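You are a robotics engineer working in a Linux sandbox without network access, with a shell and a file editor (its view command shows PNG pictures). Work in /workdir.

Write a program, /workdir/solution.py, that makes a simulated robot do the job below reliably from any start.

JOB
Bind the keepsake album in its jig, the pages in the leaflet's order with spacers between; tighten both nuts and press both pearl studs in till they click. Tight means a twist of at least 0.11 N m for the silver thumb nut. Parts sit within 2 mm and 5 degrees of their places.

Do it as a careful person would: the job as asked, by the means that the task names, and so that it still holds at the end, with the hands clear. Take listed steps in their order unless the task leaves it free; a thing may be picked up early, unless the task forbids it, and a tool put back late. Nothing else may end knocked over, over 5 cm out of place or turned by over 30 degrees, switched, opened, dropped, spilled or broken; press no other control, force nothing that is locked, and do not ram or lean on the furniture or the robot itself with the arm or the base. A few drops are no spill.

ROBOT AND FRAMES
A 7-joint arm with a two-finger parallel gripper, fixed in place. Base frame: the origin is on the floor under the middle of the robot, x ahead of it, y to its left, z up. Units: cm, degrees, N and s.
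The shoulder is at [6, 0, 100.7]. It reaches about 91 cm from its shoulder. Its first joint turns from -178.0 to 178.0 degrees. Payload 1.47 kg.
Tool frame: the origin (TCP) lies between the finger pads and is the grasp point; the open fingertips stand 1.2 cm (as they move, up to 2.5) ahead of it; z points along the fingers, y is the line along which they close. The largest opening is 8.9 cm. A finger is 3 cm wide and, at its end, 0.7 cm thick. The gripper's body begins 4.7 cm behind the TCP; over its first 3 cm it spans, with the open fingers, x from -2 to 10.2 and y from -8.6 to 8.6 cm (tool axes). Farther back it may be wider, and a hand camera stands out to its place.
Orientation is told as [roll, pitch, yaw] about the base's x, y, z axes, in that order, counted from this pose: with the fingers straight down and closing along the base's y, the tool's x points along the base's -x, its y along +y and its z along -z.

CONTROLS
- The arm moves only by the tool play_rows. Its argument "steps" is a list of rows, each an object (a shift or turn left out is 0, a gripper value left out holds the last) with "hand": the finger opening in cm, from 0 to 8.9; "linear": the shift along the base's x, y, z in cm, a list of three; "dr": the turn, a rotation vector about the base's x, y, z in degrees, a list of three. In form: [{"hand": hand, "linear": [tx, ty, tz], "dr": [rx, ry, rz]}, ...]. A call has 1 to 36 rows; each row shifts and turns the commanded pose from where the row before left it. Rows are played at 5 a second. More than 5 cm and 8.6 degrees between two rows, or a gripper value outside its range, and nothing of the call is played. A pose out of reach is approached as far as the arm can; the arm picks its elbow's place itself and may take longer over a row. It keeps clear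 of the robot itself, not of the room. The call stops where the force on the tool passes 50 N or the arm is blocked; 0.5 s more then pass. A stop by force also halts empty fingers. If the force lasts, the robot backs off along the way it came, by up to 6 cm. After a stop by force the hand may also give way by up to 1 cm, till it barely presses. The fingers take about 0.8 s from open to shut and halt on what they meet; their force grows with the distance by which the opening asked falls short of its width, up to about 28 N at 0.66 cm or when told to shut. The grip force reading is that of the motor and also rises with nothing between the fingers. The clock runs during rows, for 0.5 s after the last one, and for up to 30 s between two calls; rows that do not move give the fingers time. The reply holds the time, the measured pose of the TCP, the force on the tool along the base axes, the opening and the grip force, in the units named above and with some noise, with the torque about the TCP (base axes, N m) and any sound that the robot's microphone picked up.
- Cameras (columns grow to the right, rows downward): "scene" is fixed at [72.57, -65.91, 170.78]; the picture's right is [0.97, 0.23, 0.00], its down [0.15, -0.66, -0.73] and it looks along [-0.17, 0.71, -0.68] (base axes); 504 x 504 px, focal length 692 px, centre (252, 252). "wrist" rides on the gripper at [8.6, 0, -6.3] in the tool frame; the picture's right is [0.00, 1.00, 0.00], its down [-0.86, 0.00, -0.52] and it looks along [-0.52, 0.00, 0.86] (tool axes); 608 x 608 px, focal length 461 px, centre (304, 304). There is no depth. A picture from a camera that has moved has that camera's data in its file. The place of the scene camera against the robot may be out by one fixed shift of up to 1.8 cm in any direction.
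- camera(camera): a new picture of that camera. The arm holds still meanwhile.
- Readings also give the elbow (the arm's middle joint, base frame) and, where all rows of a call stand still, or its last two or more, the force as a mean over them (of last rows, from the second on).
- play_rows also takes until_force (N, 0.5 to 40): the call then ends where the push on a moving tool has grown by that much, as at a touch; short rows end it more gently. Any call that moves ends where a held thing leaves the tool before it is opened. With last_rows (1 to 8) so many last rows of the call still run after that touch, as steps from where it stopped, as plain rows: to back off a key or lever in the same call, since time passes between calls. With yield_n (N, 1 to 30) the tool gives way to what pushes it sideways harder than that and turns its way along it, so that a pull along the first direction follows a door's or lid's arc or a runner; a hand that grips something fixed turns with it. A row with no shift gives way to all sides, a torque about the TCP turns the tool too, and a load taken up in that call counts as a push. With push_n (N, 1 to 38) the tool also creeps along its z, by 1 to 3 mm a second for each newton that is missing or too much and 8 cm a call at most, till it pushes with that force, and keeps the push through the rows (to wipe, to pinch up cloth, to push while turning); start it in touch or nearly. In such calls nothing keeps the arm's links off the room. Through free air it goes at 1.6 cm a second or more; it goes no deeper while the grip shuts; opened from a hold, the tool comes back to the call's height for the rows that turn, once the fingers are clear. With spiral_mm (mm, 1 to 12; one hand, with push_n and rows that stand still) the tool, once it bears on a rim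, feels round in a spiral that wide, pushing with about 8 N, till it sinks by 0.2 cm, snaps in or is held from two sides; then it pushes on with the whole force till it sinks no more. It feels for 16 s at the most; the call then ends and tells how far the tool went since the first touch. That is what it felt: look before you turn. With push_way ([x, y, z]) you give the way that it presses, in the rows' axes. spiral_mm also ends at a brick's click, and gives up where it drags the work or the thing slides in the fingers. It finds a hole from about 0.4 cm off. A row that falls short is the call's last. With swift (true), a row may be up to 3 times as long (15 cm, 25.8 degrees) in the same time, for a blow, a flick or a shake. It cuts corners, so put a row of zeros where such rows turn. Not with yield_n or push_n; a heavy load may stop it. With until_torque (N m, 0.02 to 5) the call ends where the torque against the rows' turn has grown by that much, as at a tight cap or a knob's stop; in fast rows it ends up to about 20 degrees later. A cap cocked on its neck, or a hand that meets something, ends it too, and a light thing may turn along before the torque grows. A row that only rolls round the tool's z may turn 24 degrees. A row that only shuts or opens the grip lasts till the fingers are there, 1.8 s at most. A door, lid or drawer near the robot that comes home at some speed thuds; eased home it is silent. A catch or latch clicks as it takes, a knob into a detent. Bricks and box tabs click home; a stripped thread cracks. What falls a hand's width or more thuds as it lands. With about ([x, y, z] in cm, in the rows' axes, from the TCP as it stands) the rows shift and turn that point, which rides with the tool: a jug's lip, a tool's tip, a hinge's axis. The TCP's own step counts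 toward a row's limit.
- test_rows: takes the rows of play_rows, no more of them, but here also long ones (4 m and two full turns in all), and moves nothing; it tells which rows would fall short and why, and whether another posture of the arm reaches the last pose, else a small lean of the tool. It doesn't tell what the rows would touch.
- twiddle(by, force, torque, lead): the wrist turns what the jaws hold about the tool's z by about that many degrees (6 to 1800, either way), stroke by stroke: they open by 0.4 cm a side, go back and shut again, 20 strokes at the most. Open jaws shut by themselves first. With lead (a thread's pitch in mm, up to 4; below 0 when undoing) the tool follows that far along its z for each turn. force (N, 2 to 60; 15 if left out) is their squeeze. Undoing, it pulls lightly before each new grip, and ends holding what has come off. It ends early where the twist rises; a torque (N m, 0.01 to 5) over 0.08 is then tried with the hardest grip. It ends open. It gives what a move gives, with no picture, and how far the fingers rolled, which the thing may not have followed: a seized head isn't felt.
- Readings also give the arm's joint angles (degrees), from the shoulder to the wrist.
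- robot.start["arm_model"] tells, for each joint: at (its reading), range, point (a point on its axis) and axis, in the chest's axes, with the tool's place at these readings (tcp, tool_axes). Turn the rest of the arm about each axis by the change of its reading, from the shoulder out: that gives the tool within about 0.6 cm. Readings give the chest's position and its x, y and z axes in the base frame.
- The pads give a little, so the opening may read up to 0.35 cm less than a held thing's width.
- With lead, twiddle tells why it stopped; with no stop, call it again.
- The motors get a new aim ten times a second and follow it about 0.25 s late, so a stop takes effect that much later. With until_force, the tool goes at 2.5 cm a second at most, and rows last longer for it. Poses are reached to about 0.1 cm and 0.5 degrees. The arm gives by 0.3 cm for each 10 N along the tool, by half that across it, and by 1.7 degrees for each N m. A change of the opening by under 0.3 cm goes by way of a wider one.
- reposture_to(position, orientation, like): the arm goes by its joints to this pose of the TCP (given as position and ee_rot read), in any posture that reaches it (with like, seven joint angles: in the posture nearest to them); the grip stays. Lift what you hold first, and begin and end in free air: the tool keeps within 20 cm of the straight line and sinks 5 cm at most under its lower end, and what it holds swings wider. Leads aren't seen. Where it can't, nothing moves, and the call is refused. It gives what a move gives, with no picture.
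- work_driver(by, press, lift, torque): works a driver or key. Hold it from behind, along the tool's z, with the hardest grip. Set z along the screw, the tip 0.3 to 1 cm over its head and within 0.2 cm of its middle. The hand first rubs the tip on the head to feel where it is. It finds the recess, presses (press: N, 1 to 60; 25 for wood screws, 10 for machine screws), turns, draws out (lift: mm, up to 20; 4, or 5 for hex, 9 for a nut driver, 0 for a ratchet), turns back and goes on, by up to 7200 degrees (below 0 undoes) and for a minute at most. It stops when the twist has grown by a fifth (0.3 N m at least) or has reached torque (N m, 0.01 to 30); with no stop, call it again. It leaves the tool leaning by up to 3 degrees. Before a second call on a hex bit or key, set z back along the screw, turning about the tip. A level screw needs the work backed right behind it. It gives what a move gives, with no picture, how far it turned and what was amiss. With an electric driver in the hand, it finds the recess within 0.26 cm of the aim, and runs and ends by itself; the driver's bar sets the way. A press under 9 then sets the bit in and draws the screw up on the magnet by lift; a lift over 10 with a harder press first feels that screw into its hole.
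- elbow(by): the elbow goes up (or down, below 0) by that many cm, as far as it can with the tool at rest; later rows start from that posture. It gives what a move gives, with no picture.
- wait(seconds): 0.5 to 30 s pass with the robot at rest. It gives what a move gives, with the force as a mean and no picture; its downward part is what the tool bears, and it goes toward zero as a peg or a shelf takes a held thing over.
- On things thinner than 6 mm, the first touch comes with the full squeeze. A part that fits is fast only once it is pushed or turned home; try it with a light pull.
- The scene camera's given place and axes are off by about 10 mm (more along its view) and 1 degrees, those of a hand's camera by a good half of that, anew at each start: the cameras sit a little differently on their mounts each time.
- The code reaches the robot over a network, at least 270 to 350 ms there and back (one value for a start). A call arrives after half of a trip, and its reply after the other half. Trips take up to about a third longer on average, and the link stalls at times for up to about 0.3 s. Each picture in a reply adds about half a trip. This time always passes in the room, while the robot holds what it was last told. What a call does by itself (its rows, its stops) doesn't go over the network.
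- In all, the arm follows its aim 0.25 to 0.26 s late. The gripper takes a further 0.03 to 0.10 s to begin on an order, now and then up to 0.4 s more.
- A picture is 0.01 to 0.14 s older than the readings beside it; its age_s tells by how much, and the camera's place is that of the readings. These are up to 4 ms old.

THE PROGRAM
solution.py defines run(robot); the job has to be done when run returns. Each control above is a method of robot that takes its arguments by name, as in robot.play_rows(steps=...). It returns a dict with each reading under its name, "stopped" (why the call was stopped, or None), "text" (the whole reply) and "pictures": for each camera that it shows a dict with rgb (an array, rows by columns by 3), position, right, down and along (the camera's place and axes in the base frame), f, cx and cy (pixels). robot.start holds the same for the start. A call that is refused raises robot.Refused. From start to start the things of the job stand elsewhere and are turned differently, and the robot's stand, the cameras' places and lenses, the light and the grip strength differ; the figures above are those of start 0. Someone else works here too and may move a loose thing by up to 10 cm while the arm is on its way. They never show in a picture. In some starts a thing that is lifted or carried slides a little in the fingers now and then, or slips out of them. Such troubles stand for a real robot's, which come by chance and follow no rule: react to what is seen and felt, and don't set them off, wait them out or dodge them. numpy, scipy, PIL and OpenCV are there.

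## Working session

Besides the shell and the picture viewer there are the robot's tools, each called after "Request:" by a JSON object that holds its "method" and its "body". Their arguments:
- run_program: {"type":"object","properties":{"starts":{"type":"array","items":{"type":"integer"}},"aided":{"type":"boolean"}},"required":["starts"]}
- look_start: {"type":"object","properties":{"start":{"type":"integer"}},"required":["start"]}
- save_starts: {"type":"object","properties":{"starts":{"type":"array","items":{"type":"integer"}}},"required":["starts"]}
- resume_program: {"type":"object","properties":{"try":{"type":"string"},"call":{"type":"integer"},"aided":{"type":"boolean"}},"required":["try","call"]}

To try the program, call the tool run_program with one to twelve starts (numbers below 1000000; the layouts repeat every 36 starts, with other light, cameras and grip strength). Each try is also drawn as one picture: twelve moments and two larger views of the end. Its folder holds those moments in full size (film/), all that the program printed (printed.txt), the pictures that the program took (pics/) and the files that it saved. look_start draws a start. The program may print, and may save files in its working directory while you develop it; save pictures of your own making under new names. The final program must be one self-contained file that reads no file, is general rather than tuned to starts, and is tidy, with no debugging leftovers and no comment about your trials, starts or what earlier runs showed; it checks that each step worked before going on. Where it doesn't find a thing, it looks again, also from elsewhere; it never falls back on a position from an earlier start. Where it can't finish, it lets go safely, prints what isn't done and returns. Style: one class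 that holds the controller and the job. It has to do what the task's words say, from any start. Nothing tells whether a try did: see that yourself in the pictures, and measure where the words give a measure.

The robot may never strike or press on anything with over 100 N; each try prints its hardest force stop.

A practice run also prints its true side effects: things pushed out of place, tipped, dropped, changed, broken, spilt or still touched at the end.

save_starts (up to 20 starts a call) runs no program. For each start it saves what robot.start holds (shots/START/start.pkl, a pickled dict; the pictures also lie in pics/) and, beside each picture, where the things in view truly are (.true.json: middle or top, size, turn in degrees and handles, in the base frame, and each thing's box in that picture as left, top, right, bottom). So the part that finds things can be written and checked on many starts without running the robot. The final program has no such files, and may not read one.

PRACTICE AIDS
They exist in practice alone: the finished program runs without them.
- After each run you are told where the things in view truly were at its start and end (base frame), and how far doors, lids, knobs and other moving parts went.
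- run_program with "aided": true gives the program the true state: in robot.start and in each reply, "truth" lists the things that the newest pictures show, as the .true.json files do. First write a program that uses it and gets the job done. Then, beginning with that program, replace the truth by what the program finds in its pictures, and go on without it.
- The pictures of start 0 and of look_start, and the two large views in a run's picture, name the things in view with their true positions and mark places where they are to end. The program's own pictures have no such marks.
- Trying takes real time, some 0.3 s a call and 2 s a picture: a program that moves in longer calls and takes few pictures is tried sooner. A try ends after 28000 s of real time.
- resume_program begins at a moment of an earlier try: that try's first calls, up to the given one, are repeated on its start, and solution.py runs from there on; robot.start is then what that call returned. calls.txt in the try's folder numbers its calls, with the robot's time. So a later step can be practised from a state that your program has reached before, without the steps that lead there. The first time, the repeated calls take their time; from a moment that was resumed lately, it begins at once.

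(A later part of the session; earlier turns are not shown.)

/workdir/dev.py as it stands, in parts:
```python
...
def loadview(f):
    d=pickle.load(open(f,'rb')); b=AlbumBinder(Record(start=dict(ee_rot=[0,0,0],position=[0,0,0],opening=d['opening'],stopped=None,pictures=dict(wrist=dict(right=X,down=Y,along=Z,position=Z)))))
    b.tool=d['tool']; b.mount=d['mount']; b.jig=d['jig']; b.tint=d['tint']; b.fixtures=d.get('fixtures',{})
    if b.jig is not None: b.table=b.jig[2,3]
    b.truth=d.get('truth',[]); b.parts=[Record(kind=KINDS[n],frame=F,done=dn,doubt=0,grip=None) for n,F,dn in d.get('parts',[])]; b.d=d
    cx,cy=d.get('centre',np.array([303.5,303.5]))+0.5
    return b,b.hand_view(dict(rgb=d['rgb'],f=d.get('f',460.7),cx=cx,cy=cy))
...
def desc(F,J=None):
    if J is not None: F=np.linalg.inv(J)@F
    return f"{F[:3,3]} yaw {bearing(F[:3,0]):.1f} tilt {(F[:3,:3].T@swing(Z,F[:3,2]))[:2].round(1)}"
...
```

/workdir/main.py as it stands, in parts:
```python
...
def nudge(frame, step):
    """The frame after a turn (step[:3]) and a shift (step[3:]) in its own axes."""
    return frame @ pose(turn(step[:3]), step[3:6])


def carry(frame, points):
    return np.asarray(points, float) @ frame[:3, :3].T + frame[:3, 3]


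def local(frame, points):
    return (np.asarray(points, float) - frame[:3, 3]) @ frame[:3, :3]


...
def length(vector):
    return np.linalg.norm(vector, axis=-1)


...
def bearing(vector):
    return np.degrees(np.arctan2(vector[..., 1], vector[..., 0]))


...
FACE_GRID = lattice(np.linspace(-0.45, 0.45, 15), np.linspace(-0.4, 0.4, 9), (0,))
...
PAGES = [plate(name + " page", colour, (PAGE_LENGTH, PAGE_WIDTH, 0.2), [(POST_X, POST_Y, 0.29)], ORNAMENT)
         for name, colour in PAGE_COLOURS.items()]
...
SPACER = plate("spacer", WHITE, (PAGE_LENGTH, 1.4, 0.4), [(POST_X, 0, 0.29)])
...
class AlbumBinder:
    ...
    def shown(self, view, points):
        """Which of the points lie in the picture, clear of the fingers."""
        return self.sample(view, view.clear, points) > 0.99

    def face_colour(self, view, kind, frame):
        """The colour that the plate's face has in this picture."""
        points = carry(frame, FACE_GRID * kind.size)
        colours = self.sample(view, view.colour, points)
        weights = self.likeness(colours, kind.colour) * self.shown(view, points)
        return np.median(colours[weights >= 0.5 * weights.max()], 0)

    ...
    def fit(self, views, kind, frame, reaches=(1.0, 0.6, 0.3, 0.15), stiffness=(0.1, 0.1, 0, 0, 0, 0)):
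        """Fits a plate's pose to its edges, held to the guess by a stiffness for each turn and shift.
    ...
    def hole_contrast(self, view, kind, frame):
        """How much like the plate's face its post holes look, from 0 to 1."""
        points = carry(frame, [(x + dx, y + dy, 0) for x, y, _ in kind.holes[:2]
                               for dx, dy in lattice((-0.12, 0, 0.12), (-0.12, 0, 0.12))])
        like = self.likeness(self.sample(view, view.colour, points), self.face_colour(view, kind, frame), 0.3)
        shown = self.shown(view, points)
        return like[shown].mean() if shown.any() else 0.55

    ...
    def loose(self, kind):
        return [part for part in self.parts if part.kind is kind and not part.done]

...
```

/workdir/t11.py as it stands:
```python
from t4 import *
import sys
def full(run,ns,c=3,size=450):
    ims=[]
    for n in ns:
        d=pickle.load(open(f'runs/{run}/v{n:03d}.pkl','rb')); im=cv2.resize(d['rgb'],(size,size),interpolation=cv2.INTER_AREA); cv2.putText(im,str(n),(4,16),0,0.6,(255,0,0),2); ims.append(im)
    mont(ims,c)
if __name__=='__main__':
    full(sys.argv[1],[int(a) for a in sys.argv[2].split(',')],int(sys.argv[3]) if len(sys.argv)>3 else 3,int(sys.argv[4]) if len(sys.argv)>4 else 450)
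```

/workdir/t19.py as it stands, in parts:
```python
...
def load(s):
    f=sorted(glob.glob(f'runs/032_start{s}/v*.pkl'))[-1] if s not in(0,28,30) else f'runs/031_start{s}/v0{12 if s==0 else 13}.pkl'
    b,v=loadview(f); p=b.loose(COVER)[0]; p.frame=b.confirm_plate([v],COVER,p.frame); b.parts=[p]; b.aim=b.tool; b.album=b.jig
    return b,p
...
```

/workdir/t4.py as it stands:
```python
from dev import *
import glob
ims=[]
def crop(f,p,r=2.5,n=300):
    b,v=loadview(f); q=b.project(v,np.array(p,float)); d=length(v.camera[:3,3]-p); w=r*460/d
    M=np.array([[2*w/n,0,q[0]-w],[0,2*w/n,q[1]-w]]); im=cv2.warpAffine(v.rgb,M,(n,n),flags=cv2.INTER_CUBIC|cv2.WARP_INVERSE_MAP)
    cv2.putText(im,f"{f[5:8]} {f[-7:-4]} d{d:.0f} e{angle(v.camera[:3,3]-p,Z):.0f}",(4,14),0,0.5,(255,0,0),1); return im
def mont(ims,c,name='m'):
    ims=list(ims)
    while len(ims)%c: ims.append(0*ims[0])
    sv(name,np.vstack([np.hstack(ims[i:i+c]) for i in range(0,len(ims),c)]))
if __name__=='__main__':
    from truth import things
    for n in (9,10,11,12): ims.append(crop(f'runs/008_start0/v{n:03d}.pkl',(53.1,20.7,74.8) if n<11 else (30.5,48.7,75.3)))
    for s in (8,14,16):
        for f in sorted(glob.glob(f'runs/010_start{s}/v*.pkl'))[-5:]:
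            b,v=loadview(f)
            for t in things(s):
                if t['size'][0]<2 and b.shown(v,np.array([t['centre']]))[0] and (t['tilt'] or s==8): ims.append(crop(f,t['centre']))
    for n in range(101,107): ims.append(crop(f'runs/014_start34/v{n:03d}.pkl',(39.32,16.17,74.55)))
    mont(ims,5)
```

```bash
cd /workdir && for d in runs/035_*; do echo "$d: left $(grep -c 'held thing left' $d/log.txt) heard $(grep HEARD $d/steps.txt | awk '{print $3}' | sort | uniq -c | tr -s ' \n' ' ') gripfail $(grep -c 'grip_at: False' $d/steps.txt) lose $(grep -c ' lose:' $d/steps.txt) putdown $(grep -c put_down $d/steps.txt) press $(grep -c press_down $d/steps.txt) followfail $(grep -c 'follow: F' $d/steps.txt) mgfail $(grep -c 'measure_grip: F' $d/steps.txt)"; done; for s in 1 4 25 26 30; do echo == $s; grep -E "slide_rest|swivel|hook|note_rest: page|(grip_at|examine): .* front cover" runs/035_start$s/steps.txt | sed 's/  */ /g' | cut -c1-130; done
```

```text
runs/035_start1: left 0 heard  2 snap  gripfail 1 lose 3 putdown 1 press 0 followfail 0 mgfail 1
runs/035_start10: left 2 heard  2 snap  gripfail 1 lose 0 putdown 0 press 0 followfail 0 mgfail 0
runs/035_start18: left 0 heard  gripfail 14 lose 1 putdown 1 press 0 followfail 0 mgfail 0
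runs/035_start2: left 3 heard  gripfail 5 lose 16 putdown 1 press 0 followfail 1 mgfail 0
runs/035_start25: left 0 heard  2 snap  gripfail 1 lose 2 putdown 0 press 0 followfail 0 mgfail 0
runs/035_start26: left 0 heard  2 snap  gripfail 0 lose 3 putdown 1 press 0 followfail 0 mgfail 1
runs/035_start28: left 8 heard  gripfail 11 lose 4 putdown 1 press 0 followfail 0 mgfail 0
runs/035_start3: left 0 heard  gripfail 0 lose 15 putdown 0 press 0 followfail 0 mgfail 0
runs/035_start30: left 0 heard  2 snap  gripfail 0 lose 3 putdown 0 press 0 followfail 0 mgfail 0
runs/035_start35: left 0 heard  gripfail 15 lose 0 putdown 1 press 0 followfail 0 mgfail 0
runs/035_start4: left 0 heard  2 snap  gripfail 0 lose 4 putdown 0 press 0 followfail 1 mgfail 0
runs/035_start8: left 0 heard  2 snap  gripfail 0 lose 0 putdown 4 press 0 followfail 0 mgfail 2
== 1
79 v13 note_rest: page rest [25.86 -5.9 0.4 ] yaw 0.5 tilt
585 v48 examine: True front cover [37.84 6.32 1.7 ] yaw 121.8 tilt [31.7 -0.2]
607 v48 slide_rest: True [ 0. -8. 0.] now [ 25.8 -13.82 0.4 ]
616 v50 examine: True front cover [38.34 5. 0.39] yaw 132.4 tilt [-0.1 0.2]
631 v50 swivel: True [38.34 5. 0.39] yaw 132.4 tilt [-0.1 0.2] lean 38 yaw -197
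653 v52 grip_at: True front cover [38.31 4.9 0.36] yaw 77.3 tilt [0.3 0.1] lean 22 yaw -148 d0.28 o5.18 [ 0.63 -0.03 2.82] pitch 2
688 v55 note_rest: page rest [ 24.16 -13.8 0.4 ] yaw 0.2 t
705 v55 slide_rest: False [1.7 7.91 0. ] now [ 24.16 -13.8 0.4 ]
709 v56 note_rest: page rest [ 25.71 -13.81 0.4 ] yaw 0.1 t
730 v56 slide_rest: True [0.15 7.92 0. ] now [25.93 -5.95 0.4 ]
734 v57 note_rest: page rest [25.93 -5.95 0.4 ] yaw 0.1 tilt
== 4
72 v13 note_rest: page rest [23.89 -4.79 0.4 ] yaw 1.2 tilt
561 v48 examine: True front cover [35.92 8.8 1.48] yaw 116.5 tilt [24.1 0.1]
582 v48 slide_rest: True [-2. -8. 0.] now [ 21.9 -12.76 0.4 ]
592 v50 examine: True front cover [35.94 8.57 0.42] yaw 120.5 tilt [-0.1 0.4]
606 v50 swivel: True [35.94 8.57 0.42] yaw 120.5 tilt [-0.1 0.4] lean 30 yaw -186
627 v52 grip_at: True front cover [35.84 8.75 0.46] yaw 90.6 tilt [-0.3 0.2] lean 22 yaw -134 d0.35 o5.18 [ 0.69 -0.03 2.84] pitch
660 v55 note_rest: page rest [ 20.27 -12.93 0.4 ] yaw 1.2 t
677 v55 slide_rest: False [3.62 8.14 0. ] now [ 20.27 -12.93 0.4 ]
682 v56 note_rest: page rest [ 20.27 -12.93 0.4 ] yaw 1.2 t
699 v56 slide_rest: False [3.62 8.14 0. ] now [ 20.27 -12.93 0.4 ]
702 v57 note_rest: page rest [ 20.27 -12.93 0.4 ] yaw 1.2 t
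720 v57 slide_rest: False [3.62 8.14 0. ] now [ 20.27 -12.93 0.4 ]
1452 v102 note_rest: page rest [ 20.27 -12.93 0.4 ] yaw 1.2 t
1468 v102 slide_rest: False [3.62 8.14 0. ] now [ 20.27 -12.93 0.4 ]
1472 v103 note_rest: page rest [ 20.27 -12.93 0.4 ] yaw 1.2 t
1488 v103 slide_rest: False [3.62 8.14 0. ] now [ 20.27 -12.93 0.4 ]
1492 v104 note_rest: page rest [ 21.85 -12.9 0.4 ] yaw 1.0 t
1512 v104 slide_rest: True [2.05 8.12 0. ] now [23.81 -4.82 0.4 ]
== 25
76 v14 note_rest: page rest [24.24 -4.51 0.4 ] yaw 7.8 tilt
580 v51 examine: True front cover [34.71 9.86 1.51] yaw -55.6 tilt [-26.1 -0.3]
600 v51 slide_rest: True [ 0. -8. 0.] now [ 24.04 -12.37 0.4 ]
609 v53 examine: True front cover [35.01 8.87 0.38] yaw -47.5 tilt [-0.3 -0.2]
624 v53 swivel: True [35.01 8.87 0.38] yaw -47.5 tilt [-0.3 -0.2] lean 38 yaw -197
645 v55 grip_at: True front cover [34.91 8.84 0.42] yaw -104.0 tilt [-0.1 -0.3] lean 30 yaw -149 d0.35 o5.18 [-0.15 -0.08 2.6 ] pi
677 v58 note_rest: page rest [ 23.01 -12.44 0.4 ] yaw 5.2 t
695 v58 slide_rest: True [1.23 7.93 0. ] now [ 23.24 -10.08 0.4 ]
699 v59 note_rest: page rest [ 21.8 -10.48 0.4 ] yaw 5.0 t
716 v59 slide_rest: False [2.44 5.97 0. ] now [ 21.8 -10.48 0.4 ]
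720 v60 note_rest: page rest [ 23.36 -10.33 0.4 ] yaw 5.0 t
740 v60 slide_rest: True [0.88 5.82 0. ] now [24.21 -4.46 0.4 ]
1521 v128 note_rest: page rest [22.76 -4.6 0.4 ] yaw 4.9 tilt
== 26
74 v14 note_rest: page rest [24.36 -5.2 0.4 ] yaw -4.4 til
612 v49 examine: True front cover [33.84 9.18 0.42] yaw -12.8 tilt [0.2 0. ]
633 v49 slide_rest: True [-2. -8. 0.] now [ 22.43 -13.25 0.4 ]
644 v51 examine: True front cover [33.82 9.17 0.43] yaw -12.8 tilt [-0.2 0. ]
665 v51 swivel: True [33.82 9.17 0.43] yaw -12.8 tilt [-0.2 0. ] lean 30 yaw -163
687 v53 grip_at: True front cover [33.82 9.07 0.38] yaw 11.6 tilt [-0.1 -0.1] lean 22 yaw -213 d0.28 o5.19 [0.59 0.07 2.87] pitch 
721 v56 note_rest: page rest [ 20.8 -13.11 0.4 ] yaw -4.6 
741 v56 slide_rest: False [3.56 7.9 0. ] now [ 20.8 -13.11 0.4 ]
745 v57 note_rest: page rest [ 22.35 -13.24 0.4 ] yaw -4.6 
766 v57 slide_rest: True [2.01 8.03 0. ] now [24.31 -5.28 0.4 ]
770 v58 note_rest: page rest [22.69 -5.16 0.4 ] yaw -5.1 til
787 v58 slide_rest: False [ 1.67 -0.05 0. ] now [22.69 -5.16 0.4 ]
1623 v106 note_rest: page rest [22.69 -5.16 0.4 ] yaw -5.1 til
1641 v106 slide_rest: False [ 1.67 -0.05 0. ] now [22.69 -5.16 0.4 ]
1646 v107 note_rest: page rest [22.69 -5.16 0.4 ] yaw -5.1 til
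1664 v107 slide_rest: False [ 1.67 -0.05 0. ] now [22.69 -5.16 0.4 ]
1670 v108 note_rest: page rest [24.24 -5.35 0.4 ] yaw -5.1 til
== 30
73 v14 note_rest: page rest [28.18 -4.5 0.4 ] yaw -1.9 til
596 v49 examine: True front cover [41.27 9.1 1.19] yaw 141.0 tilt [17.7 0.2]
617 v49 slide_rest: True [-4. -8. 0.] now [ 24.13 -12.44 0.4 ]
626 v51 examine: True front cover [41.04 9.01 0.37] yaw 139.7 tilt [-0.1 0.1]
626 v51 swivel: False [41.04 9.01 0.37] yaw 139.7 tilt [-0.1 0.1] lean 31 yaw -165
642 v51 hook: True [41.04 9.01 0.37] yaw 139.7 tilt [-0.1 0.1] lean 54 yaw -178
651 v53 examine: True front cover [38.9 6.81 0.39] yaw 141.0 tilt [-0.1 -0. ]
671 v53 swivel: True [38.9 6.81 0.39] yaw 141.0 tilt [-0.1 -0. ] lean 46 yaw -161
694 v55 grip_at: True front cover [38.92 6.88 0.44] yaw -164.5 tilt [-0. 0.2] lean 30 yaw -209 d0.35 o5.21 [-0.2 0.04 2.54] pitch 
730 v58 note_rest: page rest [ 22.56 -12.38 0.4 ] yaw -1.6 
748 v58 slide_rest: False [5.62 7.87 0. ] now [ 22.56 -12.38 0.4 ]
752 v59 note_rest: page rest [ 22.56 -12.38 0.4 ] yaw -1.6 
770 v59 slide_rest: False [5.62 7.87 0. ] now [ 22.56 -12.38 0.4 ]
774 v60 note_rest: page rest [ 22.56 -12.38 0.4 ] yaw -1.6 
791 v60 slide_rest: False [5.62 7.87 0. ] now [ 22.56 -12.38 0.4 ]
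1524 v95 note_rest: page rest [ 22.56 -12.38 0.4 ] yaw -1.6 
1546 v95 slide_rest: False [5.62 7.87 0. ] now [ 22.56 -12.38 0.4 ]
1553 v96 note_rest: page rest [ 22.56 -12.38 0.4 ] yaw -1.6 
1575 v96 slide_rest: False [5.62 7.87 0. ] now [ 22.56 -12.38 0.4 ]
1581 v97 note_rest: page rest [ 22.56 -12.38 0.4 ] yaw -1.6 
1603 v97 slide_rest: False [5.62 7.87 0. ] now [ 22.56 -12.38 0.4 ]
```

```bash
cd /workdir && for s in 1 8 26; do echo == $s; grep -A80 -m1 "view_album" runs/035_start$s/steps.txt | grep -v -E "measure_grip: True|examine: True"| sed 's/  */ /g; s/stopped in row.*//; s/joints allow.*//' | cut -c1-200; done | head -70
```

```text
== 1
742 v59 view_album: [0.07 0.22 4.94] yaw 0.1 tilt [-0.5 0.1]
774 v62 grip_at: True thumb nut [ -4.31 -10.05 0.65] yaw 45.0 tilt [ 0. -0.] lean 0 yaw -105 d0.40 o1.81 [-0.03 -0.03 2.17] pitch 0.5 roll -0.1
787 v63 ease_to: stopped at [ 0.02 -0.05 0.05] F [0.5, 1.1, -0.2] 
797 v65 ease_to: stopped at [ 0.05 -0.03 -0.2 ] F [-0.3, -0.1, -1.4] 
802 v67 lifts_album: True
802 v67 insert: True thumb nut mouth [-3.54 2.08 5.75] foot [-3.52 2.08 5.7 ]
876 twiddle [-3.52 1.95 8.37] fingers rolled: 1100.0 | strokes: 7
950 twiddle [-3.59 2.08 8.14] fingers rolled: 1080.0 | strokes: 7
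985 twiddle [-3.58 2.07 8.13] fingers rolled: 184.0 | strokes: 4 | stopped: the twist at the wrist rose to the torque asked for
987 v67 tighten: True [-3.56 2.1 12.13] 
997 v69 view_album: [-0.07 0.19 4.91] yaw -0.0 tilt [-3.7 -0. ]
1027 v72 grip_at: True thumb nut [ 9.98 -7.94 0.65] yaw 45.0 tilt [-0. 0.] lean 0 yaw -105 d0.40 o1.8 [-0.05 -0.06 2.05] pitch -0.1 roll 0.1
1041 v73 ease_to: stopped at [0.08 0.01 0.1 ] F [0.2, -0.1, -0.2] 
1050 v75 ease_to: stopped at [-0.02 0.02 -0.04] F [-1.1, -0.1, 0.7] 
1060 v77 ease_to: stopped at [ 0.04 0.05 -0.02] F [0.7, 0.1, 0.0] 
1069 v79 ease_to: stopped at [ 0.05 0.04 -0.4 ] F [0.1, -0.3, 0.3] 
1069 v79 insert: True thumb nut mouth [3.59 2.07 5.69] foot [3.63 2. 5.29]
1143 twiddle [3.68 1.98 7.98] fingers rolled: 1100.0 | strokes: 7
1212 twiddle [3.75 2.07 7.91] fingers rolled: 1080.0 | strokes: 7
1236 twiddle [3.56 2.06 7.95] fingers rolled: 146.0 | strokes: 3 | stopped: the twist at the wrist rose to the torque asked for
1238 v79 tighten: True [ 3.52 1.94 12.04] 
1262 twiddle [-3.54 2.27 7.8 ] fingers rolled: 12.0 | strokes: 2 | stopped: the twist at the wrist rose to the torque asked for
1264 v79 tighten: True [-3.45 2.33 11.81] 
1274 v81 view_album: [-0.04 0.2 4.94] yaw 0.2 tilt [-4. 0.2]
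1304 v84 grip_at: False pearl stud [ 4.57 -11.25 0.75] yaw 45.0 tilt [-0. -0.] lean 0 yaw -105 d0.12 o2.66 
1304 v84 pick: False pearl stud [ 4.57 -11.25 0.75] yaw 45.0 tilt [-0. -0.]
1343 v87 grip_at: True pearl stud [ 4.62 -11.22 0.75] yaw 45.0 tilt [-0. -0.] lean 0 yaw -105 d0.12 o1.49 [-0.02 0.01 2.38] pitch 0.1 roll -0.2
1357 v88 ease_to: stopped at [ 0. 0.08 -0.03] F [0.9, -0.5, 1.1] 
1366.5 HEARD snap
1366 v90 ease_to: stopped at [ 0.01 -0.01 -0.34] F [0.7, 0.1, 0.7] 
1366 v90 insert: True pearl stud mouth [-3.94 -0.71 5.02] foot [-3.92 -0.72 4.68]
1380 v92 view_album: [-0.06 0.18 4.98] yaw 0.5 tilt [-3.7 0.1]
1399 v95 lose: pearl stud was [-4.8 4.5 0.9] now [[-22.2, 18.0, 0.9]]
1399 v95 examine: False pearl stud [-4.8 4.5 0.9] yaw 45.0 tilt [0. 0.]
1408 v97 pick: None pearl stud [-22.11 18.19 0.75] yaw 45.0 tilt [ 0. -0.]
1447 v98 grip_at: True pearl stud [-22.11 18.19 0.75] yaw 45.0 tilt [ 0. -0.] lean 20 yaw -15 d0.24 o1.43 [ 0.57 -0.05 2.27] pitch -20.1 roll -0.4
1447 v99 measure_grip: False [ 0.57 -0.05 2.27] pitch -20.1 roll -0.4 (array([0.75, 1. , 0.8 ]), np.float64(0.0))
1465 v99 put_down: [-0.18 -9.71 8.28] lean 21 yaw -75
1500 v102 grip_at: True pearl stud [ 0.04 -9.99 0.75] yaw 45.0 tilt [-0. -0.] lean 0 yaw -105 d0.12 o1.43 [-0.01 -0.02 2.38] pitch 0.0 roll -0.1
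1513 v103 ease_to: stopped at [-0.03 -0.06 -0. ] F [-0.4, -1.4, 1.1] 
1523.0 HEARD snap
1523 v105 ease_to: stopped at [-0.02 -0.06 -0.36] F [0.4, 0.5, -0.7] 
1523 v105 insert: True pearl stud mouth [ 3.85 -0.68 5.02] foot [ 3.82 -0.76 4.66]
1539 v107 view_album: [-0.08 0.13 4.9 ] yaw -0.1 tilt [-4. 0.4]
== 8
644 v53 view_album: [-0.03 0.01 4.93] yaw -0.0 tilt [-0.3 -0.2]
677 v56 grip_at: True thumb nut [ 7.56 -12.68 0.65] yaw 45.0 tilt [-0. -0.] lean 0 yaw -105 d0.40 o1.8 [ 0. -0.06 2.14] pitch -0.1 roll -0.3
691 v57 ease_to: stopped at [-0.04 0.08 -0.02] F [0.0, 0.1, 0.7] 
702 v59 ease_to: stopped at [ 0.08 0.12 -0.43] F [-1.0, 0.3, 0.8] 
702 v59 insert: True thumb nut mouth [-3.64 1.96 5.78] foot [-3.55 2.08 5.35]
775 twiddle [-3.52 2.01 7.99] fingers rolled: 1090.0 | strokes: 7
842 twiddle [-3.5 2.04 7.72] fingers rolled: 1080.0 | strokes: 7
876 twiddle [-3.52 2.03 7.65] fingers rolled: 184.0 | strokes: 4 | stopped: the twist at the wrist rose to the torque asked for
878 v59 tighten: True [-3.42 2.08 11.68] 
888 v61 view_album: [-0.03 0.12 4.88] yaw -0.2 tilt [-3.3 -0.4]
924 v64 grip_at: True thumb nut [-24.99 4.52 1.45] yaw 45.0 tilt [ 0. -0.] lean 0 yaw -135 d0.40 o1.76 [-0.09 0.13 2.15] pitch 0.3 roll -0.0
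939 v65 ease_to: stopped at [-0. -0.02 0.08] F [-0.7, -0.2, 0.3] 
949 v67 ease_to: stopped at [-0.06 0.04 -0.11] F [0.6, 0.2, -0.7] 
959 v69 ease_to: stopped at [-0.03 -0.03 -0.41] F [-0.1, -0.5, -0.7] 
959 v69 insert: True thumb nut mouth [3.62 1.99 5.68] foot [3.6 1.97 5.27]
1033 twiddle [3.64 1.95 7.86] fingers rolled: 1070.0 | strokes: 7
1101 twiddle [3.67 1.99 7.66] fingers rolled: 1080.0 | strokes: 7
1126 twiddle [3.67 1.98 7.65] fingers rolled: 132.0 | strokes: 3 | stopped: the twist at the wrist rose to the torque asked for
1128 v69 tighten: True [ 3.62 1.92 11.59] 
1153 twiddle [3.64 2.13 7.77] fingers rolled: 22.0 | strokes: 2 | stopped: the twist at the wrist rose to the torque asked for
1155 v69 tighten: True [ 3.6 2.03 11.66] 
1167 v71 view_album: [-0.04 0.16 4.85] yaw 0.3 tilt [-3.7 -0.1]
1216 v74 grip_at: True pearl stud [-23.13 -17.2 0.75] yaw 45.0 tilt [-0. -0.] lean 10 yaw -135 d0.18 o1.47 [1.11 0.19 2.37] pitch -10.3 roll -0.2
1220 v75 measure_grip: False [1.11 0.19 2.37] pitch -10.3 roll -0.2 (array([1. , 0.93, 0.71]), np.float64(0.0))
```

```bash
cd /workdir && cat > t22.py <<'EOF'
from dev import *
import glob,sys
for r in sys.argv[1:]:
    fs=sorted(glob.glob(f'runs/{r}/v*.pkl')); last={}
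    for f in fs[-14:]:
        d=pickle.load(open(f,'rb'))
        for t in d['truth']:
            p=local(d['jig'],t['centre'])
            if abs(p[0])<6 and abs(p[1])<4: last[(t['name'],t.get('id',round(p[2]/0.3) if 'spacer' in t['name'] else np.sign(p[0]) if t['name'][0] in 'sp' and 'page' not in t['name'] else 0))]=(p,t)
    print(r)
    for k,(p,t) in sorted(last.items(),key=lambda kv:kv[1][0][2]): print('  ',k[0][:12],p,'yaw',round(t['yaw']-bearing(d['jig'][:3,0]),1),'tilt',t['tilt'])
print(t)
EOF
python t22.py 035_start1 035_start25; python t11.py 035_start1 55,56,107,59 2 500
```

```text
035_start1
   spacer strip [-0.03  1.89  1.25] yaw 0.0 tilt 0
   pink page [-0.03  0.06  1.75] yaw 0.0 tilt 0
   spacer strip [-0.1   1.97  1.85] yaw 0.0 tilt 0
   yellow page [-0.03  0.06  2.35] yaw 0.0 tilt 0
   spacer strip [-0.1   1.97  2.45] yaw 0.0 tilt 1
   green page [-0.03  0.06  2.95] yaw 0.0 tilt 1
   spacer strip [-0.03  1.89  3.05] yaw 0.0 tilt 2
   blue page [-0.1   0.13  3.65] yaw 0.0 tilt 2
   spacer strip [-0.03  1.89  3.65] yaw 0.0 tilt 2
   purple page [-0.03  0.06  4.25] yaw 0.0 tilt 3
   spacer strip [-0.03  1.89  4.25] yaw 0.0 tilt 3
   front cover [-0.1   0.13  4.75] yaw 0.0 tilt 3
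   silver thumb [-3.63  1.96  5.45] yaw 149.0 tilt 0
   pearl stud [-3.99 -0.79  5.45] yaw 86.0 tilt 3
   silver thumb [3.58 1.97 5.45] yaw -131.0 tilt 0
   pearl stud [ 3.79 -0.79  5.45] yaw -45.0 tilt 3
035_start25
   spacer strip [-0.01  2.    1.23] yaw 0.0 tilt 0
   pink page [-0.01  0.17  1.73] yaw 0.0 tilt 0
   spacer strip [0.06 2.07 1.83] yaw 0.0 tilt 0
   yellow page [-0.01  0.17  2.33] yaw 0.0 tilt 0
   spacer strip [0.06 2.07 2.43] yaw 0.0 tilt 0
   green page [-0.01  0.17  3.03] yaw 0.0 tilt 0
   spacer strip [-0.01  2.    3.13] yaw 0.0 tilt 0
   blue page [-0.01  0.17  3.63] yaw 0.0 tilt 0
   spacer strip [-0.01  2.    3.73] yaw 0.0 tilt 0
   purple page [-0.01  0.17  4.23] yaw 0.0 tilt 0
   spacer strip [-0.01  2.    4.33] yaw 0.0 tilt 0
   front cover [-0.01  0.17  4.73] yaw 0.0 tilt 0
   pearl stud [-3.9  -0.76  5.33] yaw -60.0 tilt 0
   pearl stud [ 3.88 -0.75  5.33] yaw -88.0 tilt 0
   silver thumb [-3.62  2.07  5.53] yaw 124.0 tilt 0
   silver thumb [3.59 2.08 5.53] yaw 117.0 tilt 0
{'name': 'silver thumb nut', 'centre': [59.8, 20.5, 79.5], 'size': [1.8, 1.7, 1.1], 'yaw': 72.0, 'tilt': 0, 'foot_top_z': [78.9, 80.0]}
```

View /workdir/v/m.png

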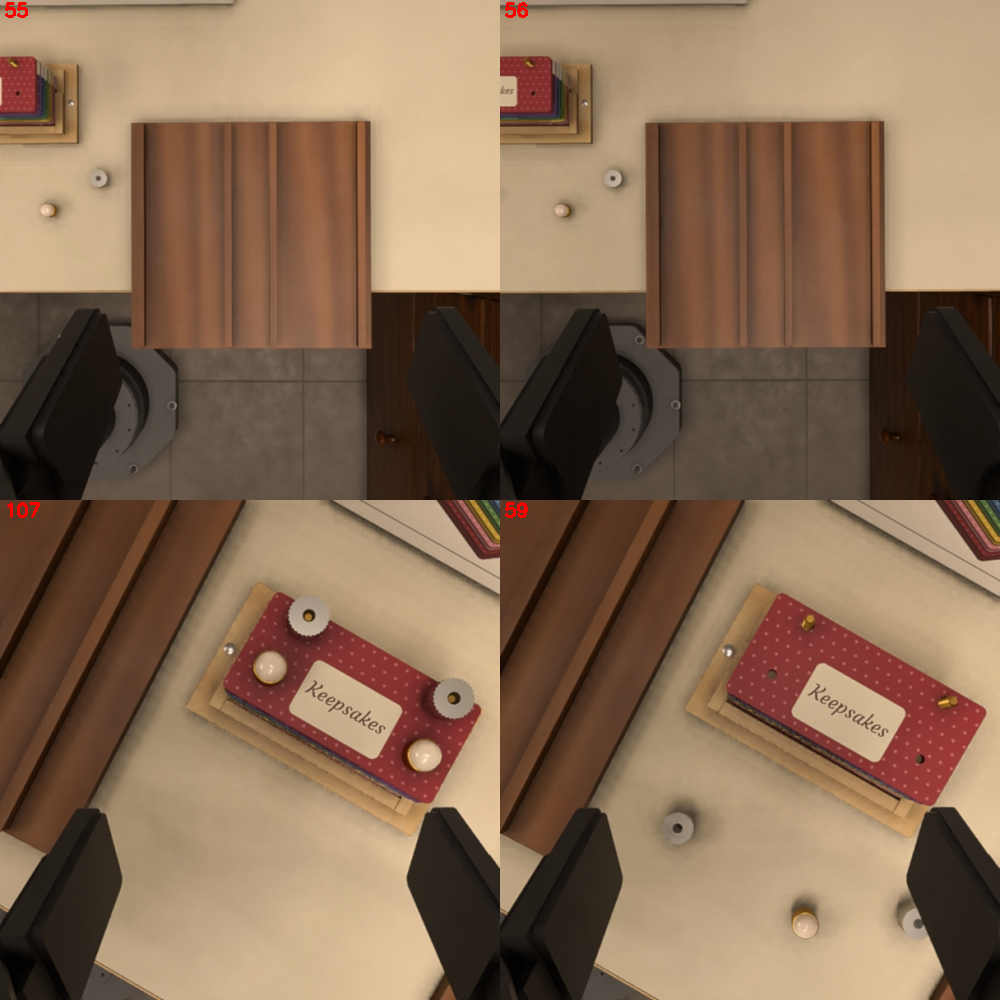

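```bash
cd /workdir && for s in 25 10 4 26 30; do echo == $s; grep -E "twiddle|view_album|insert: .* thumb|lifts|nut_on" runs/035_start$s/steps.txt | sed 's/  */ /g; s/stopped in row.*//; s/joints allow.*//; s/fingers rolled//; s/the twist at the wrist//' | cut -c1-130; done
```

```text
== 25
747 v62 view_album: [0.07 0.25 4.88] yaw -0.1 tilt [-0.2 -0.4]
879 v85 insert: True thumb nut mouth [-3.57 2.17 5.6 ] foot [-3.59 1.89 5.19]
952 twiddle [-3.51 2.08 7.87] : 1110.0 | strokes: 7
1027 twiddle [-3.63 2. 7.67] : 943.0 | strokes: 8 | stopped:  rose to the torque asked for
1037 v87 view_album: [-0.09 0.1 4.91] yaw -0.0 tilt [-0.5 -0.2]
1164 v104 insert: True thumb nut mouth [3.54 2.02 5.7 ] foot [3.52 1.95 5.31]
1236 twiddle [3.63 1.99 8.22] : 1110.0 | strokes: 7
1299 twiddle [3.71 1.97 8.04] : 724.0 | strokes: 7 | stopped:  rose to the torque asked for
1323 twiddle [-3.66 2.22 7.73] : 2.0 | strokes: 2 | stopped:  rose to the torque asked for
1332 v106 view_album: [-0.1 0.13 4.96] yaw -0.1 tilt [-0.4 -0.4]
1445 v119 view_album: [-0.06 0.13 4.91] yaw -0.0 tilt [-0.2 -0.1]
1517 v127 view_album: [-0.04 0.16 4.92] yaw 0.1 tilt [-0.3 -0.4]
== 10
666 v55 view_album: [0.13 0.23 4.81] yaw -0.4 tilt [-0.2 -0.6]
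848 v81 insert: True thumb nut mouth [-3.53 2.18 5.53] foot [-3.55 1.96 5.15]
924 twiddle [-3.64 2.1 7.84] : 1100.0 | strokes: 7
1002 twiddle [-3.64 2.07 7.76] : 1080.0 | strokes: 8
1026 twiddle [-3.69 2.09 7.72] : 68.0 | strokes: 2 | stopped:  rose to the torque asked for
1041 v83 view_album: [-0.13 0.19 4.9 ] yaw -0.2 tilt [-3.1 -0.6]
1108 v89 insert: True thumb nut mouth [3.51 2.07 5.73] foot [3.54 2.09 5.32]
1185 twiddle [3.55 2.11 8.11] : 1110.0 | strokes: 7
1262 twiddle [3.56 2.03 7.96] : 1046.0 | strokes: 8 | stopped:  rose to the torque asked for
1292 twiddle [-3.56 2.12 7.67] : 22.0 | strokes: 2 | stopped:  rose to the torque asked for
1306 v91 view_album: [-0.09 0.15 4.87] yaw -0.7 tilt [-3.1 -0.4]
1389 v99 view_album: [-0.07 0.13 4.86] yaw -0.6 tilt [-3.3 -0.2]
1484 v107 view_album: [-0. 0.15 4.9 ] yaw -0.5 tilt [-3.5 -0. ]
== 4
730 v59 view_album: [-0.11 0.04 4.96] yaw -0.2 tilt [-0.2 -0.1]
831 v68 insert: True thumb nut mouth [-3.67 1.99 5.75] foot [-3.62 2.08 5.37]
904 twiddle [-3.56 2. 8.16] : 1080.0 | strokes: 7
972 twiddle [-3.53 2.08 7.96] : 1080.0 | strokes: 7
999 twiddle [-3.57 2.01 7.93] : 146.0 | strokes: 3 | stopped:  rose to the torque asked for
1010 v70 view_album: [-0.09 0.19 4.89] yaw -0.3 tilt [-3.5 -0.5]
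1080 v80 lifts_album: True
1080 v80 insert: True thumb nut mouth [3.6 2.13 5.61] foot [3.47 1.96 5.47]
1152 twiddle [3.61 1.9 8.33] : 1080.0 | strokes: 7
1220 twiddle [3.6 1.91 8.15] : 1080.0 | strokes: 7
1246 twiddle [3.43 1.99 8.16] : 146.0 | strokes: 3 | stopped:  rose to the torque asked for
1272 twiddle [3.62 2.17 7.72] : 23.0 | strokes: 2 | stopped:  rose to the torque asked for
1281 v82 view_album: [-0.08 0.15 4.97] yaw -0.2 tilt [-4. -0.2]
1357 v90 view_album: [-0.04 0.14 4.94] yaw -0.3 tilt [-3.7 -0.1]
1444 v101 view_album: [-0.05 0.1 4.96] yaw -0.7 tilt [-4. -0.5]
== 26
794 v60 view_album: [0.1 0.17 4.85] yaw 0.0 tilt [0.4 0.1]
865 v68 insert: True thumb nut mouth [-3.54 2.07 5.72] foot [-3.54 2.03 5.34]
938 twiddle [-3.62 1.99 8.1 ] : 1080.0 | strokes: 7
1018 twiddle [-3.54 1.93 7.86] : 1120.0 | strokes: 8
1039 twiddle [-3.59 1.95 7.82] : 22.0 | strokes: 2 | stopped:  rose to the torque asked for
1049 v70 view_album: [-0.01 0.11 4.97] yaw 0.2 tilt [-2.8 -0.2]
1113 v76 insert: True thumb nut mouth [3.62 2. 5.76] foot [3.6 1.92 5.39]
1186 twiddle [3.56 1.9 8.22] : 1120.0 | strokes: 7
1254 twiddle [3.56 1.93 8.11] : 1080.0 | strokes: 7
1281 twiddle [3.57 1.98 8.06] : 107.0 | strokes: 3 | stopped:  rose to the torque asked for
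1312 twiddle [-3.55 2.22 7.75] : 48.0 | strokes: 2 | stopped:  rose to the torque asked for
1320 v78 view_album: [-0. 0.14 4.94] yaw -0.1 tilt [-2.8 0. ]
1432 v89 view_album: [0. 0.14 4.96] yaw -0.2 tilt [-2.9 -0.1]
1533 v95 view_album: [0. 0.14 4.93] yaw -0.2 tilt [-2.9 0.1]
1616 v105 view_album: [-0. 0.1 4.96] yaw -0.3 tilt [-2.5 0.1]
== 30
803 v62 view_album: [ 0.01 -0.01 4.92] yaw -0.2 tilt [0.1 0.1]
869 v68 insert: True thumb nut mouth [-3.63 1.95 5.76] foot [-3.65 1.92 5.37]
945 twiddle [-3.6 1.95 8.1 ] : 1110.0 | strokes: 7
1013 twiddle [-3.65 1.96 7.88] : 1080.0 | strokes: 7
1037 twiddle [-3.6 1.99 7.89] : 48.0 | strokes: 2 | stopped:  rose to the torque asked for
1052 v70 view_album: [-0. 0.12 4.95] yaw 0.1 tilt [-3.1 0. ]
1117 v76 insert: True thumb nut mouth [3.62 2.01 5.77] foot [3.63 2.02 5.37]
1193 twiddle [3.58 2.09 8.05] : 1110.0 | strokes: 7
1261 twiddle [3.53 1.9 7.81] : 1090.0 | strokes: 7
1286 twiddle [3.47 2.01 7.79] : 55.0 | strokes: 2 | stopped:  rose to the torque asked for
1315 twiddle [-3.49 1.88 7.87] : 34.0 | strokes: 2 | stopped:  rose to the torque asked for
1328 v78 view_album: [-0. 0.1 4.95] yaw -0.2 tilt [-3.3 0.3]
1424 v86 view_album: [0.01 0.09 4.9 ] yaw 0.0 tilt [-3.3 0.4]
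1517 v94 view_album: [-0.01 0.08 4.92] yaw -0.1 tilt [-3.5 0.2]
```

```bash
cd /workdir && python t11.py 035_start2 41,60,62,63,64,65 3 400; cp v/m.png v/m1.png;  python t11.py 035_start3 13,18 2 600; grep -A22 -m1 "v71 view_album" runs/035_start8/steps.txt | sed 's/  */ /g; s/stopped in row.*//' | cut -c1-170 | tail -21
```

```text
1216 v74 grip_at: True pearl stud [-23.13 -17.2 0.75] yaw 45.0 tilt [-0. -0.] lean 10 yaw -135 d0.18 o1.47 [1.11 0.19 2.37] pitch -10.3 roll -0.2
1220 v75 measure_grip: False [1.11 0.19 2.37] pitch -10.3 roll -0.2 (array([1. , 0.93, 0.71]), np.float64(0.0))
1235 v75 put_down: [ 0.51 -10.39 8.25] lean 10 yaw -75
1235 v75 insert: False pearl stud mouth [-3.93 -0.77 4.89] foot None
1244 v77 view_album: [-0.03 0.17 4.83] yaw 0.4 tilt [-3.8 -0.3]
1261 v79 examine: True pearl stud [ -0.05 -10.04 0.75] yaw 45.0 tilt [-0. 0.]
1285 v80 grip_at: True pearl stud [ -0.05 -10.04 0.75] yaw 45.0 tilt [-0. 0.] lean 0 yaw -165 d0.12 o1.49 [-0.03 0.11 2.39] pitch -0.4 roll 0.1
1288 v81 measure_grip: True [ 0.02 -0.01 2.35] pitch 1.1 roll 0.0 (array([1. , 1. , 0.85, 1. ]), np.float64(0.0))
1299 v81 ease_to: stopped at [-0.04 -0. 0.13] F [0.6, 0.5, 0.9] 
1309.2 HEARD snap
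1309 v83 ease_to: stopped at [-0.03 -0.04 -0.35] F [0.3, 0.1, -0.3] 
1309 v83 insert: True pearl stud mouth [-3.92 -0.76 4.88] foot [-3.96 -0.78 4.53]
1326 v85 view_album: [-0.01 0.14 4.91] yaw 0.3 tilt [-3.7 -0.4]
1339 v87 examine: True pearl stud [-31.01 -10.63 0.65] yaw -15.3 tilt [-118.7 132.2]
1339 v87 pick: None pearl stud [-31.01 -10.63 0.65] yaw -15.3 tilt [-118.7 132.2]
1390 v88 grip_at: True pearl stud [-31.01 -10.63 0.65] yaw -15.3 tilt [-118.7 132.2] lean 56 yaw -255 d0.24 o1.43 [-1.19 -0. 2.33] pitch -121.9 roll -0.6
1390 v89 measure_grip: True [-1.12 -0.01 2.44] pitch -126.7 roll -0.0 (array([0.92, 0.62, 0.92, 0.91]), np.float64(0.0))
1407 v89 ease_to: stopped at [-0.09 0.03 -0.08] F [0.3, -0.1, 0.6] 
1411 v89 put_down: [-1.77 -9.04 7.95] lean 21 yaw -75
1425 v91 examine: True pearl stud [-0.19 -9.43 0.65] yaw 57.8 tilt [ 18.9 -88.4]
1425 v91 pick: None pearl stud [-0.19 -9.43 0.65] yaw 57.8 tilt [ 18.9 -88.4]
```

View /workdir/v/m1.png

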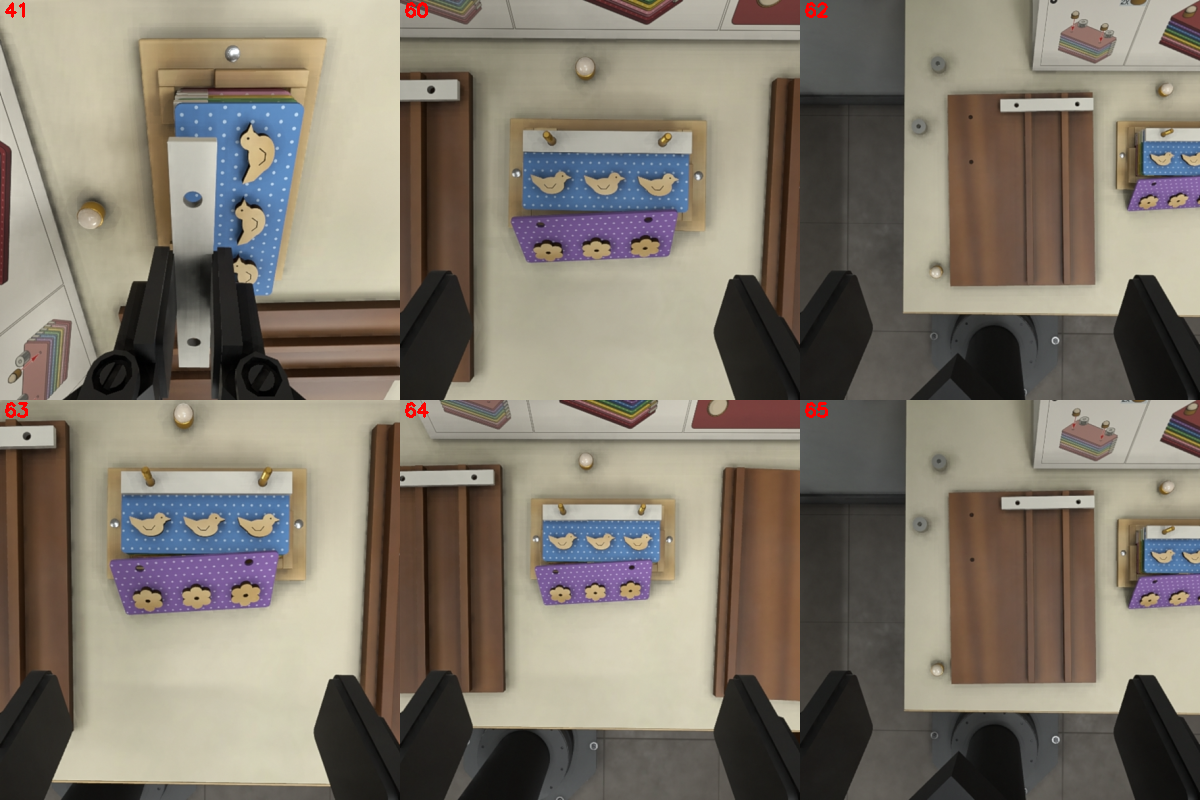

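View /workdir/v/m.png

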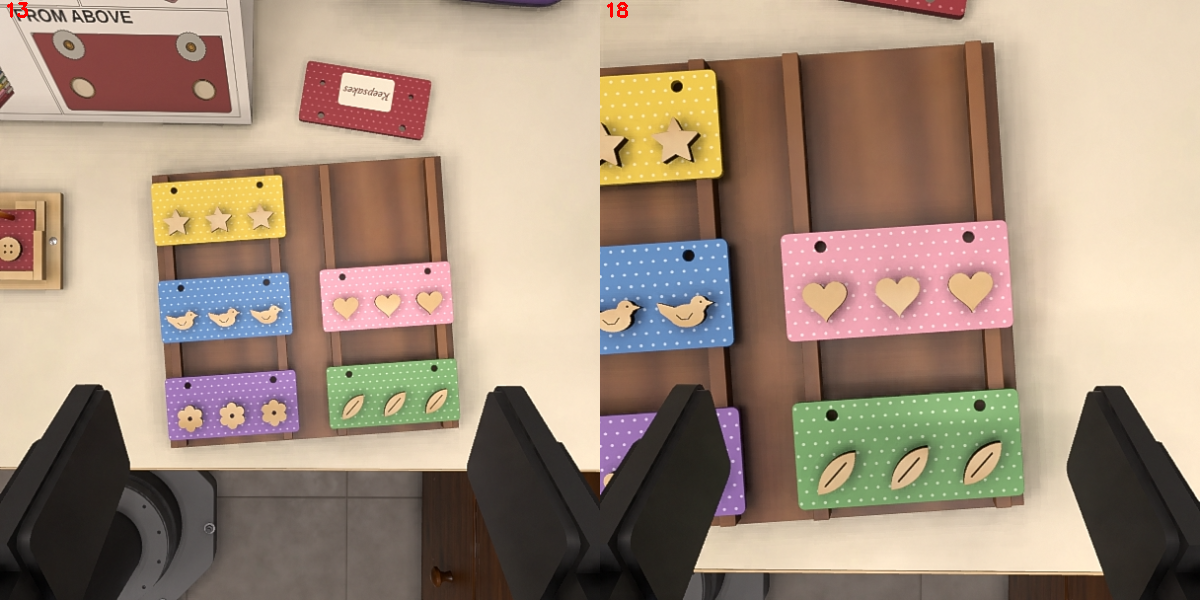

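```bash
cd /workdir && cat > t23.py <<'EOF'
from dev import *
import glob
b,v=loadview('runs/035_start2/v063.pkl'); p=b.loose(PAGES[4])[0]
print(desc(p.frame,b.jig),[ (local(b.jig,t['centre']),t['tilt']) for t in b.truth if 'purple' in t['name']])
print(b.face_colour(v,p.kind,p.frame))
for tilt in (0,20,-20):
    f,s=b.fit([v],p.kind,nudge(p.frame,(tilt,0,0,0,0,0)),(1.0,0.6,0.3)); f,s=b.fit([v],p.kind,f,(0.3,0.15)); print(desc(f,b.jig),s,b.dbg,b.hole_contrast(v,p.kind,f),b.hole_contrast(v,p.kind,nudge(f,(0,0,180,0,0,0))))
good=[];bad=[]
for r in sorted(glob.glob('runs/035_*')):
    for n in range(10,16):
        b,v=loadview(f'{r}/v{n+1:03d}.pkl'); parts=b.loose(SPACER); b,v=loadview(f'{r}/v{n:03d}.pkl')
        for p in parts:
            if b.shown(v,carry(p.frame,FACE_GRID*SPACER.size)).mean()>0.7:
                c=b.face_colour(v,SPACER,p.frame)[:2]-SPACER.colour
                (good if local(b.jig,p.frame[:3,3])[0]<0 else bad).append(c)
good=np.array(good); print(good.mean(0),good.min(0),good.max(0),length(good).max(),len(good)); print(bad)
EOF
python t23.py
```

```text
[-0.4  -4.63  1.48] yaw 3.6 tilt [46.4 -0.4] [(array([-0.7 , -4.78,  2.14]), 46)]
[0.29 0.45 4.56]
[-0.72 -4.67  2.05] yaw 3.7 tilt [46.2  0.1] 0.9404761904761905 (array([0.92, 1.  , 0.83, 0.92, 1.  ]), np.float64(0.15)) 0.0018550988 3.247108e-05
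[-0.44 -4.87  2.39] yaw 5.1 tilt [63.8 10.3] 0.0 (array([0.25, 0.04, 0.33, 1.  , 0.25]), np.float64(-1.22)) 0.8935521 3.750222e-05
[-0.72 -4.67  2.05] yaw 3.7 tilt [46.2  0.1] 0.9404761904761905 (array([0.92, 1.  , 0.83, 0.92, 1.  ]), np.float64(0.15)) 0.0018563966 3.2462103e-05
[-0.01 -0.02] [-0.05 -0.03] [ 0.   -0.01] 0.05560700495099533 176
[array([0.17, 0.1 ]), array([0.23, 0.1 ])]
```

```bash
cd /workdir && grep -B7 -A3 -m2 "held thing left" runs/035_start10/log.txt | sed 's/  */ /g; s/lag \[[^]]*\]//; s/\[[-0-9 ]*\]$//' | cut -c1-170; echo; grep -B6 "grip_at: False" runs/035_start25/log.txt | sed 's/  */ /g; s/lag \[[^]]*\]//; s/\[[-0-9 ]*\]$//' | cut -c1-150; grep -l "held thing left" runs/*/log.txt | tr '\n' ' '
```

```text
547 v45 ease_to: stopped at [-0.02 0.08 -0.12] F [-1.2, -0.9, 0.9] stopped in row 7: the force on the tool 
549 play [-0.07 0.22 9.89]  [0. 0. 0.] F [0.1, 0.2, 0.2] o 5.06 
551 play [-0.07 0.21 9.78]  [-0. -0.3 0. ] F [0.7, 0.4, -0.5] o 5.06 
551 v46 measure_grip: True [ 0.15 -0.03 2.32] pitch -5.5 roll -0.3 (array([1. , 1. , 0.92, 1. , 0.92]), np.float64(0.08))
553 play [0.01 0.24 9.29]  [-0.1 0. 0.1] F [0.7, -0.7, 0.1] o 5.06 
555 play [0.04 0.14 8.84]  [ 0. -0.1 0.1] F [-0.1, 0.0, 0.5] o 5.06 
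556 play [-0.06 0.21 8.54]  [ 0.2 -0.2 0.1] F [-0.1, 0.1, 0.6] o 5.06 
558 play [-0.04 0.09 7.91]  stopped in row 5: the held thing left th F [-0.4, 0.5, 0.2] o 3.64 
558 v46 ease_to: stopped at [-0.03 -0.1 -0.32] F [-0.4, 0.5, 0.2] stopped in row 5: the held thing left th
560 play [-0.04 0.04 9.73]  [0. 0. 0.] F [0.6, 0.2, 0.1] o 3.64 
562 play [-0.04 0.04 9.72]  [0. 0. 0.] F [-0.1, 0.1, -0.4] o 5.85 
567 play [ -0.35 -10.63 13.05]  [-0.1 -0.1 0.1] F [-0.1, 0.0, 0.2] o 8.86 

1349 play [ -6.32 -14.02 9.4 ]  [0. 0. 0.] F [-0.8, 0.2, 0.3] o 2.73 
1352 play [ -6.4 -14.23 4.33]  [ 0. 0. -0.2] F [0.1, 0.7, 1.1] o 2.73 
1354 play [ -6.39 -14.09 4.12]  [ 0.1 -0. 0.1] F [0.4, 1.0, -0.4] o 2.73 
1356 play [ -6.37 -14.12 3.21]  [ 0.1 -0. -0. ] F [1.6, -0.1, -0.6] o 2.73 
1358 play [ -6.38 -14.11 3.75]  [ 0.1 -0. -0.1] F [-0.2, -1.0, -0.7] o 2.73 
1359 play [ -6.41 -14.08 6.18]  [ 0.1 -0. -0. ] F [0.7, -0.2, 0.0] o 2.73 
1359 v109 grip_at: False pearl stud [ -6.37 -14.11 0.75] yaw 45.0 tilt [-0. -0.] lean 0 yaw -105 d0.18 o2.73 
runs/033_start1/log.txt runs/034_start18/log.txt runs/034_start35/log.txt runs/035_start10/log.txt runs/035_start2/log.txt runs/035_start28/log.txt 
```

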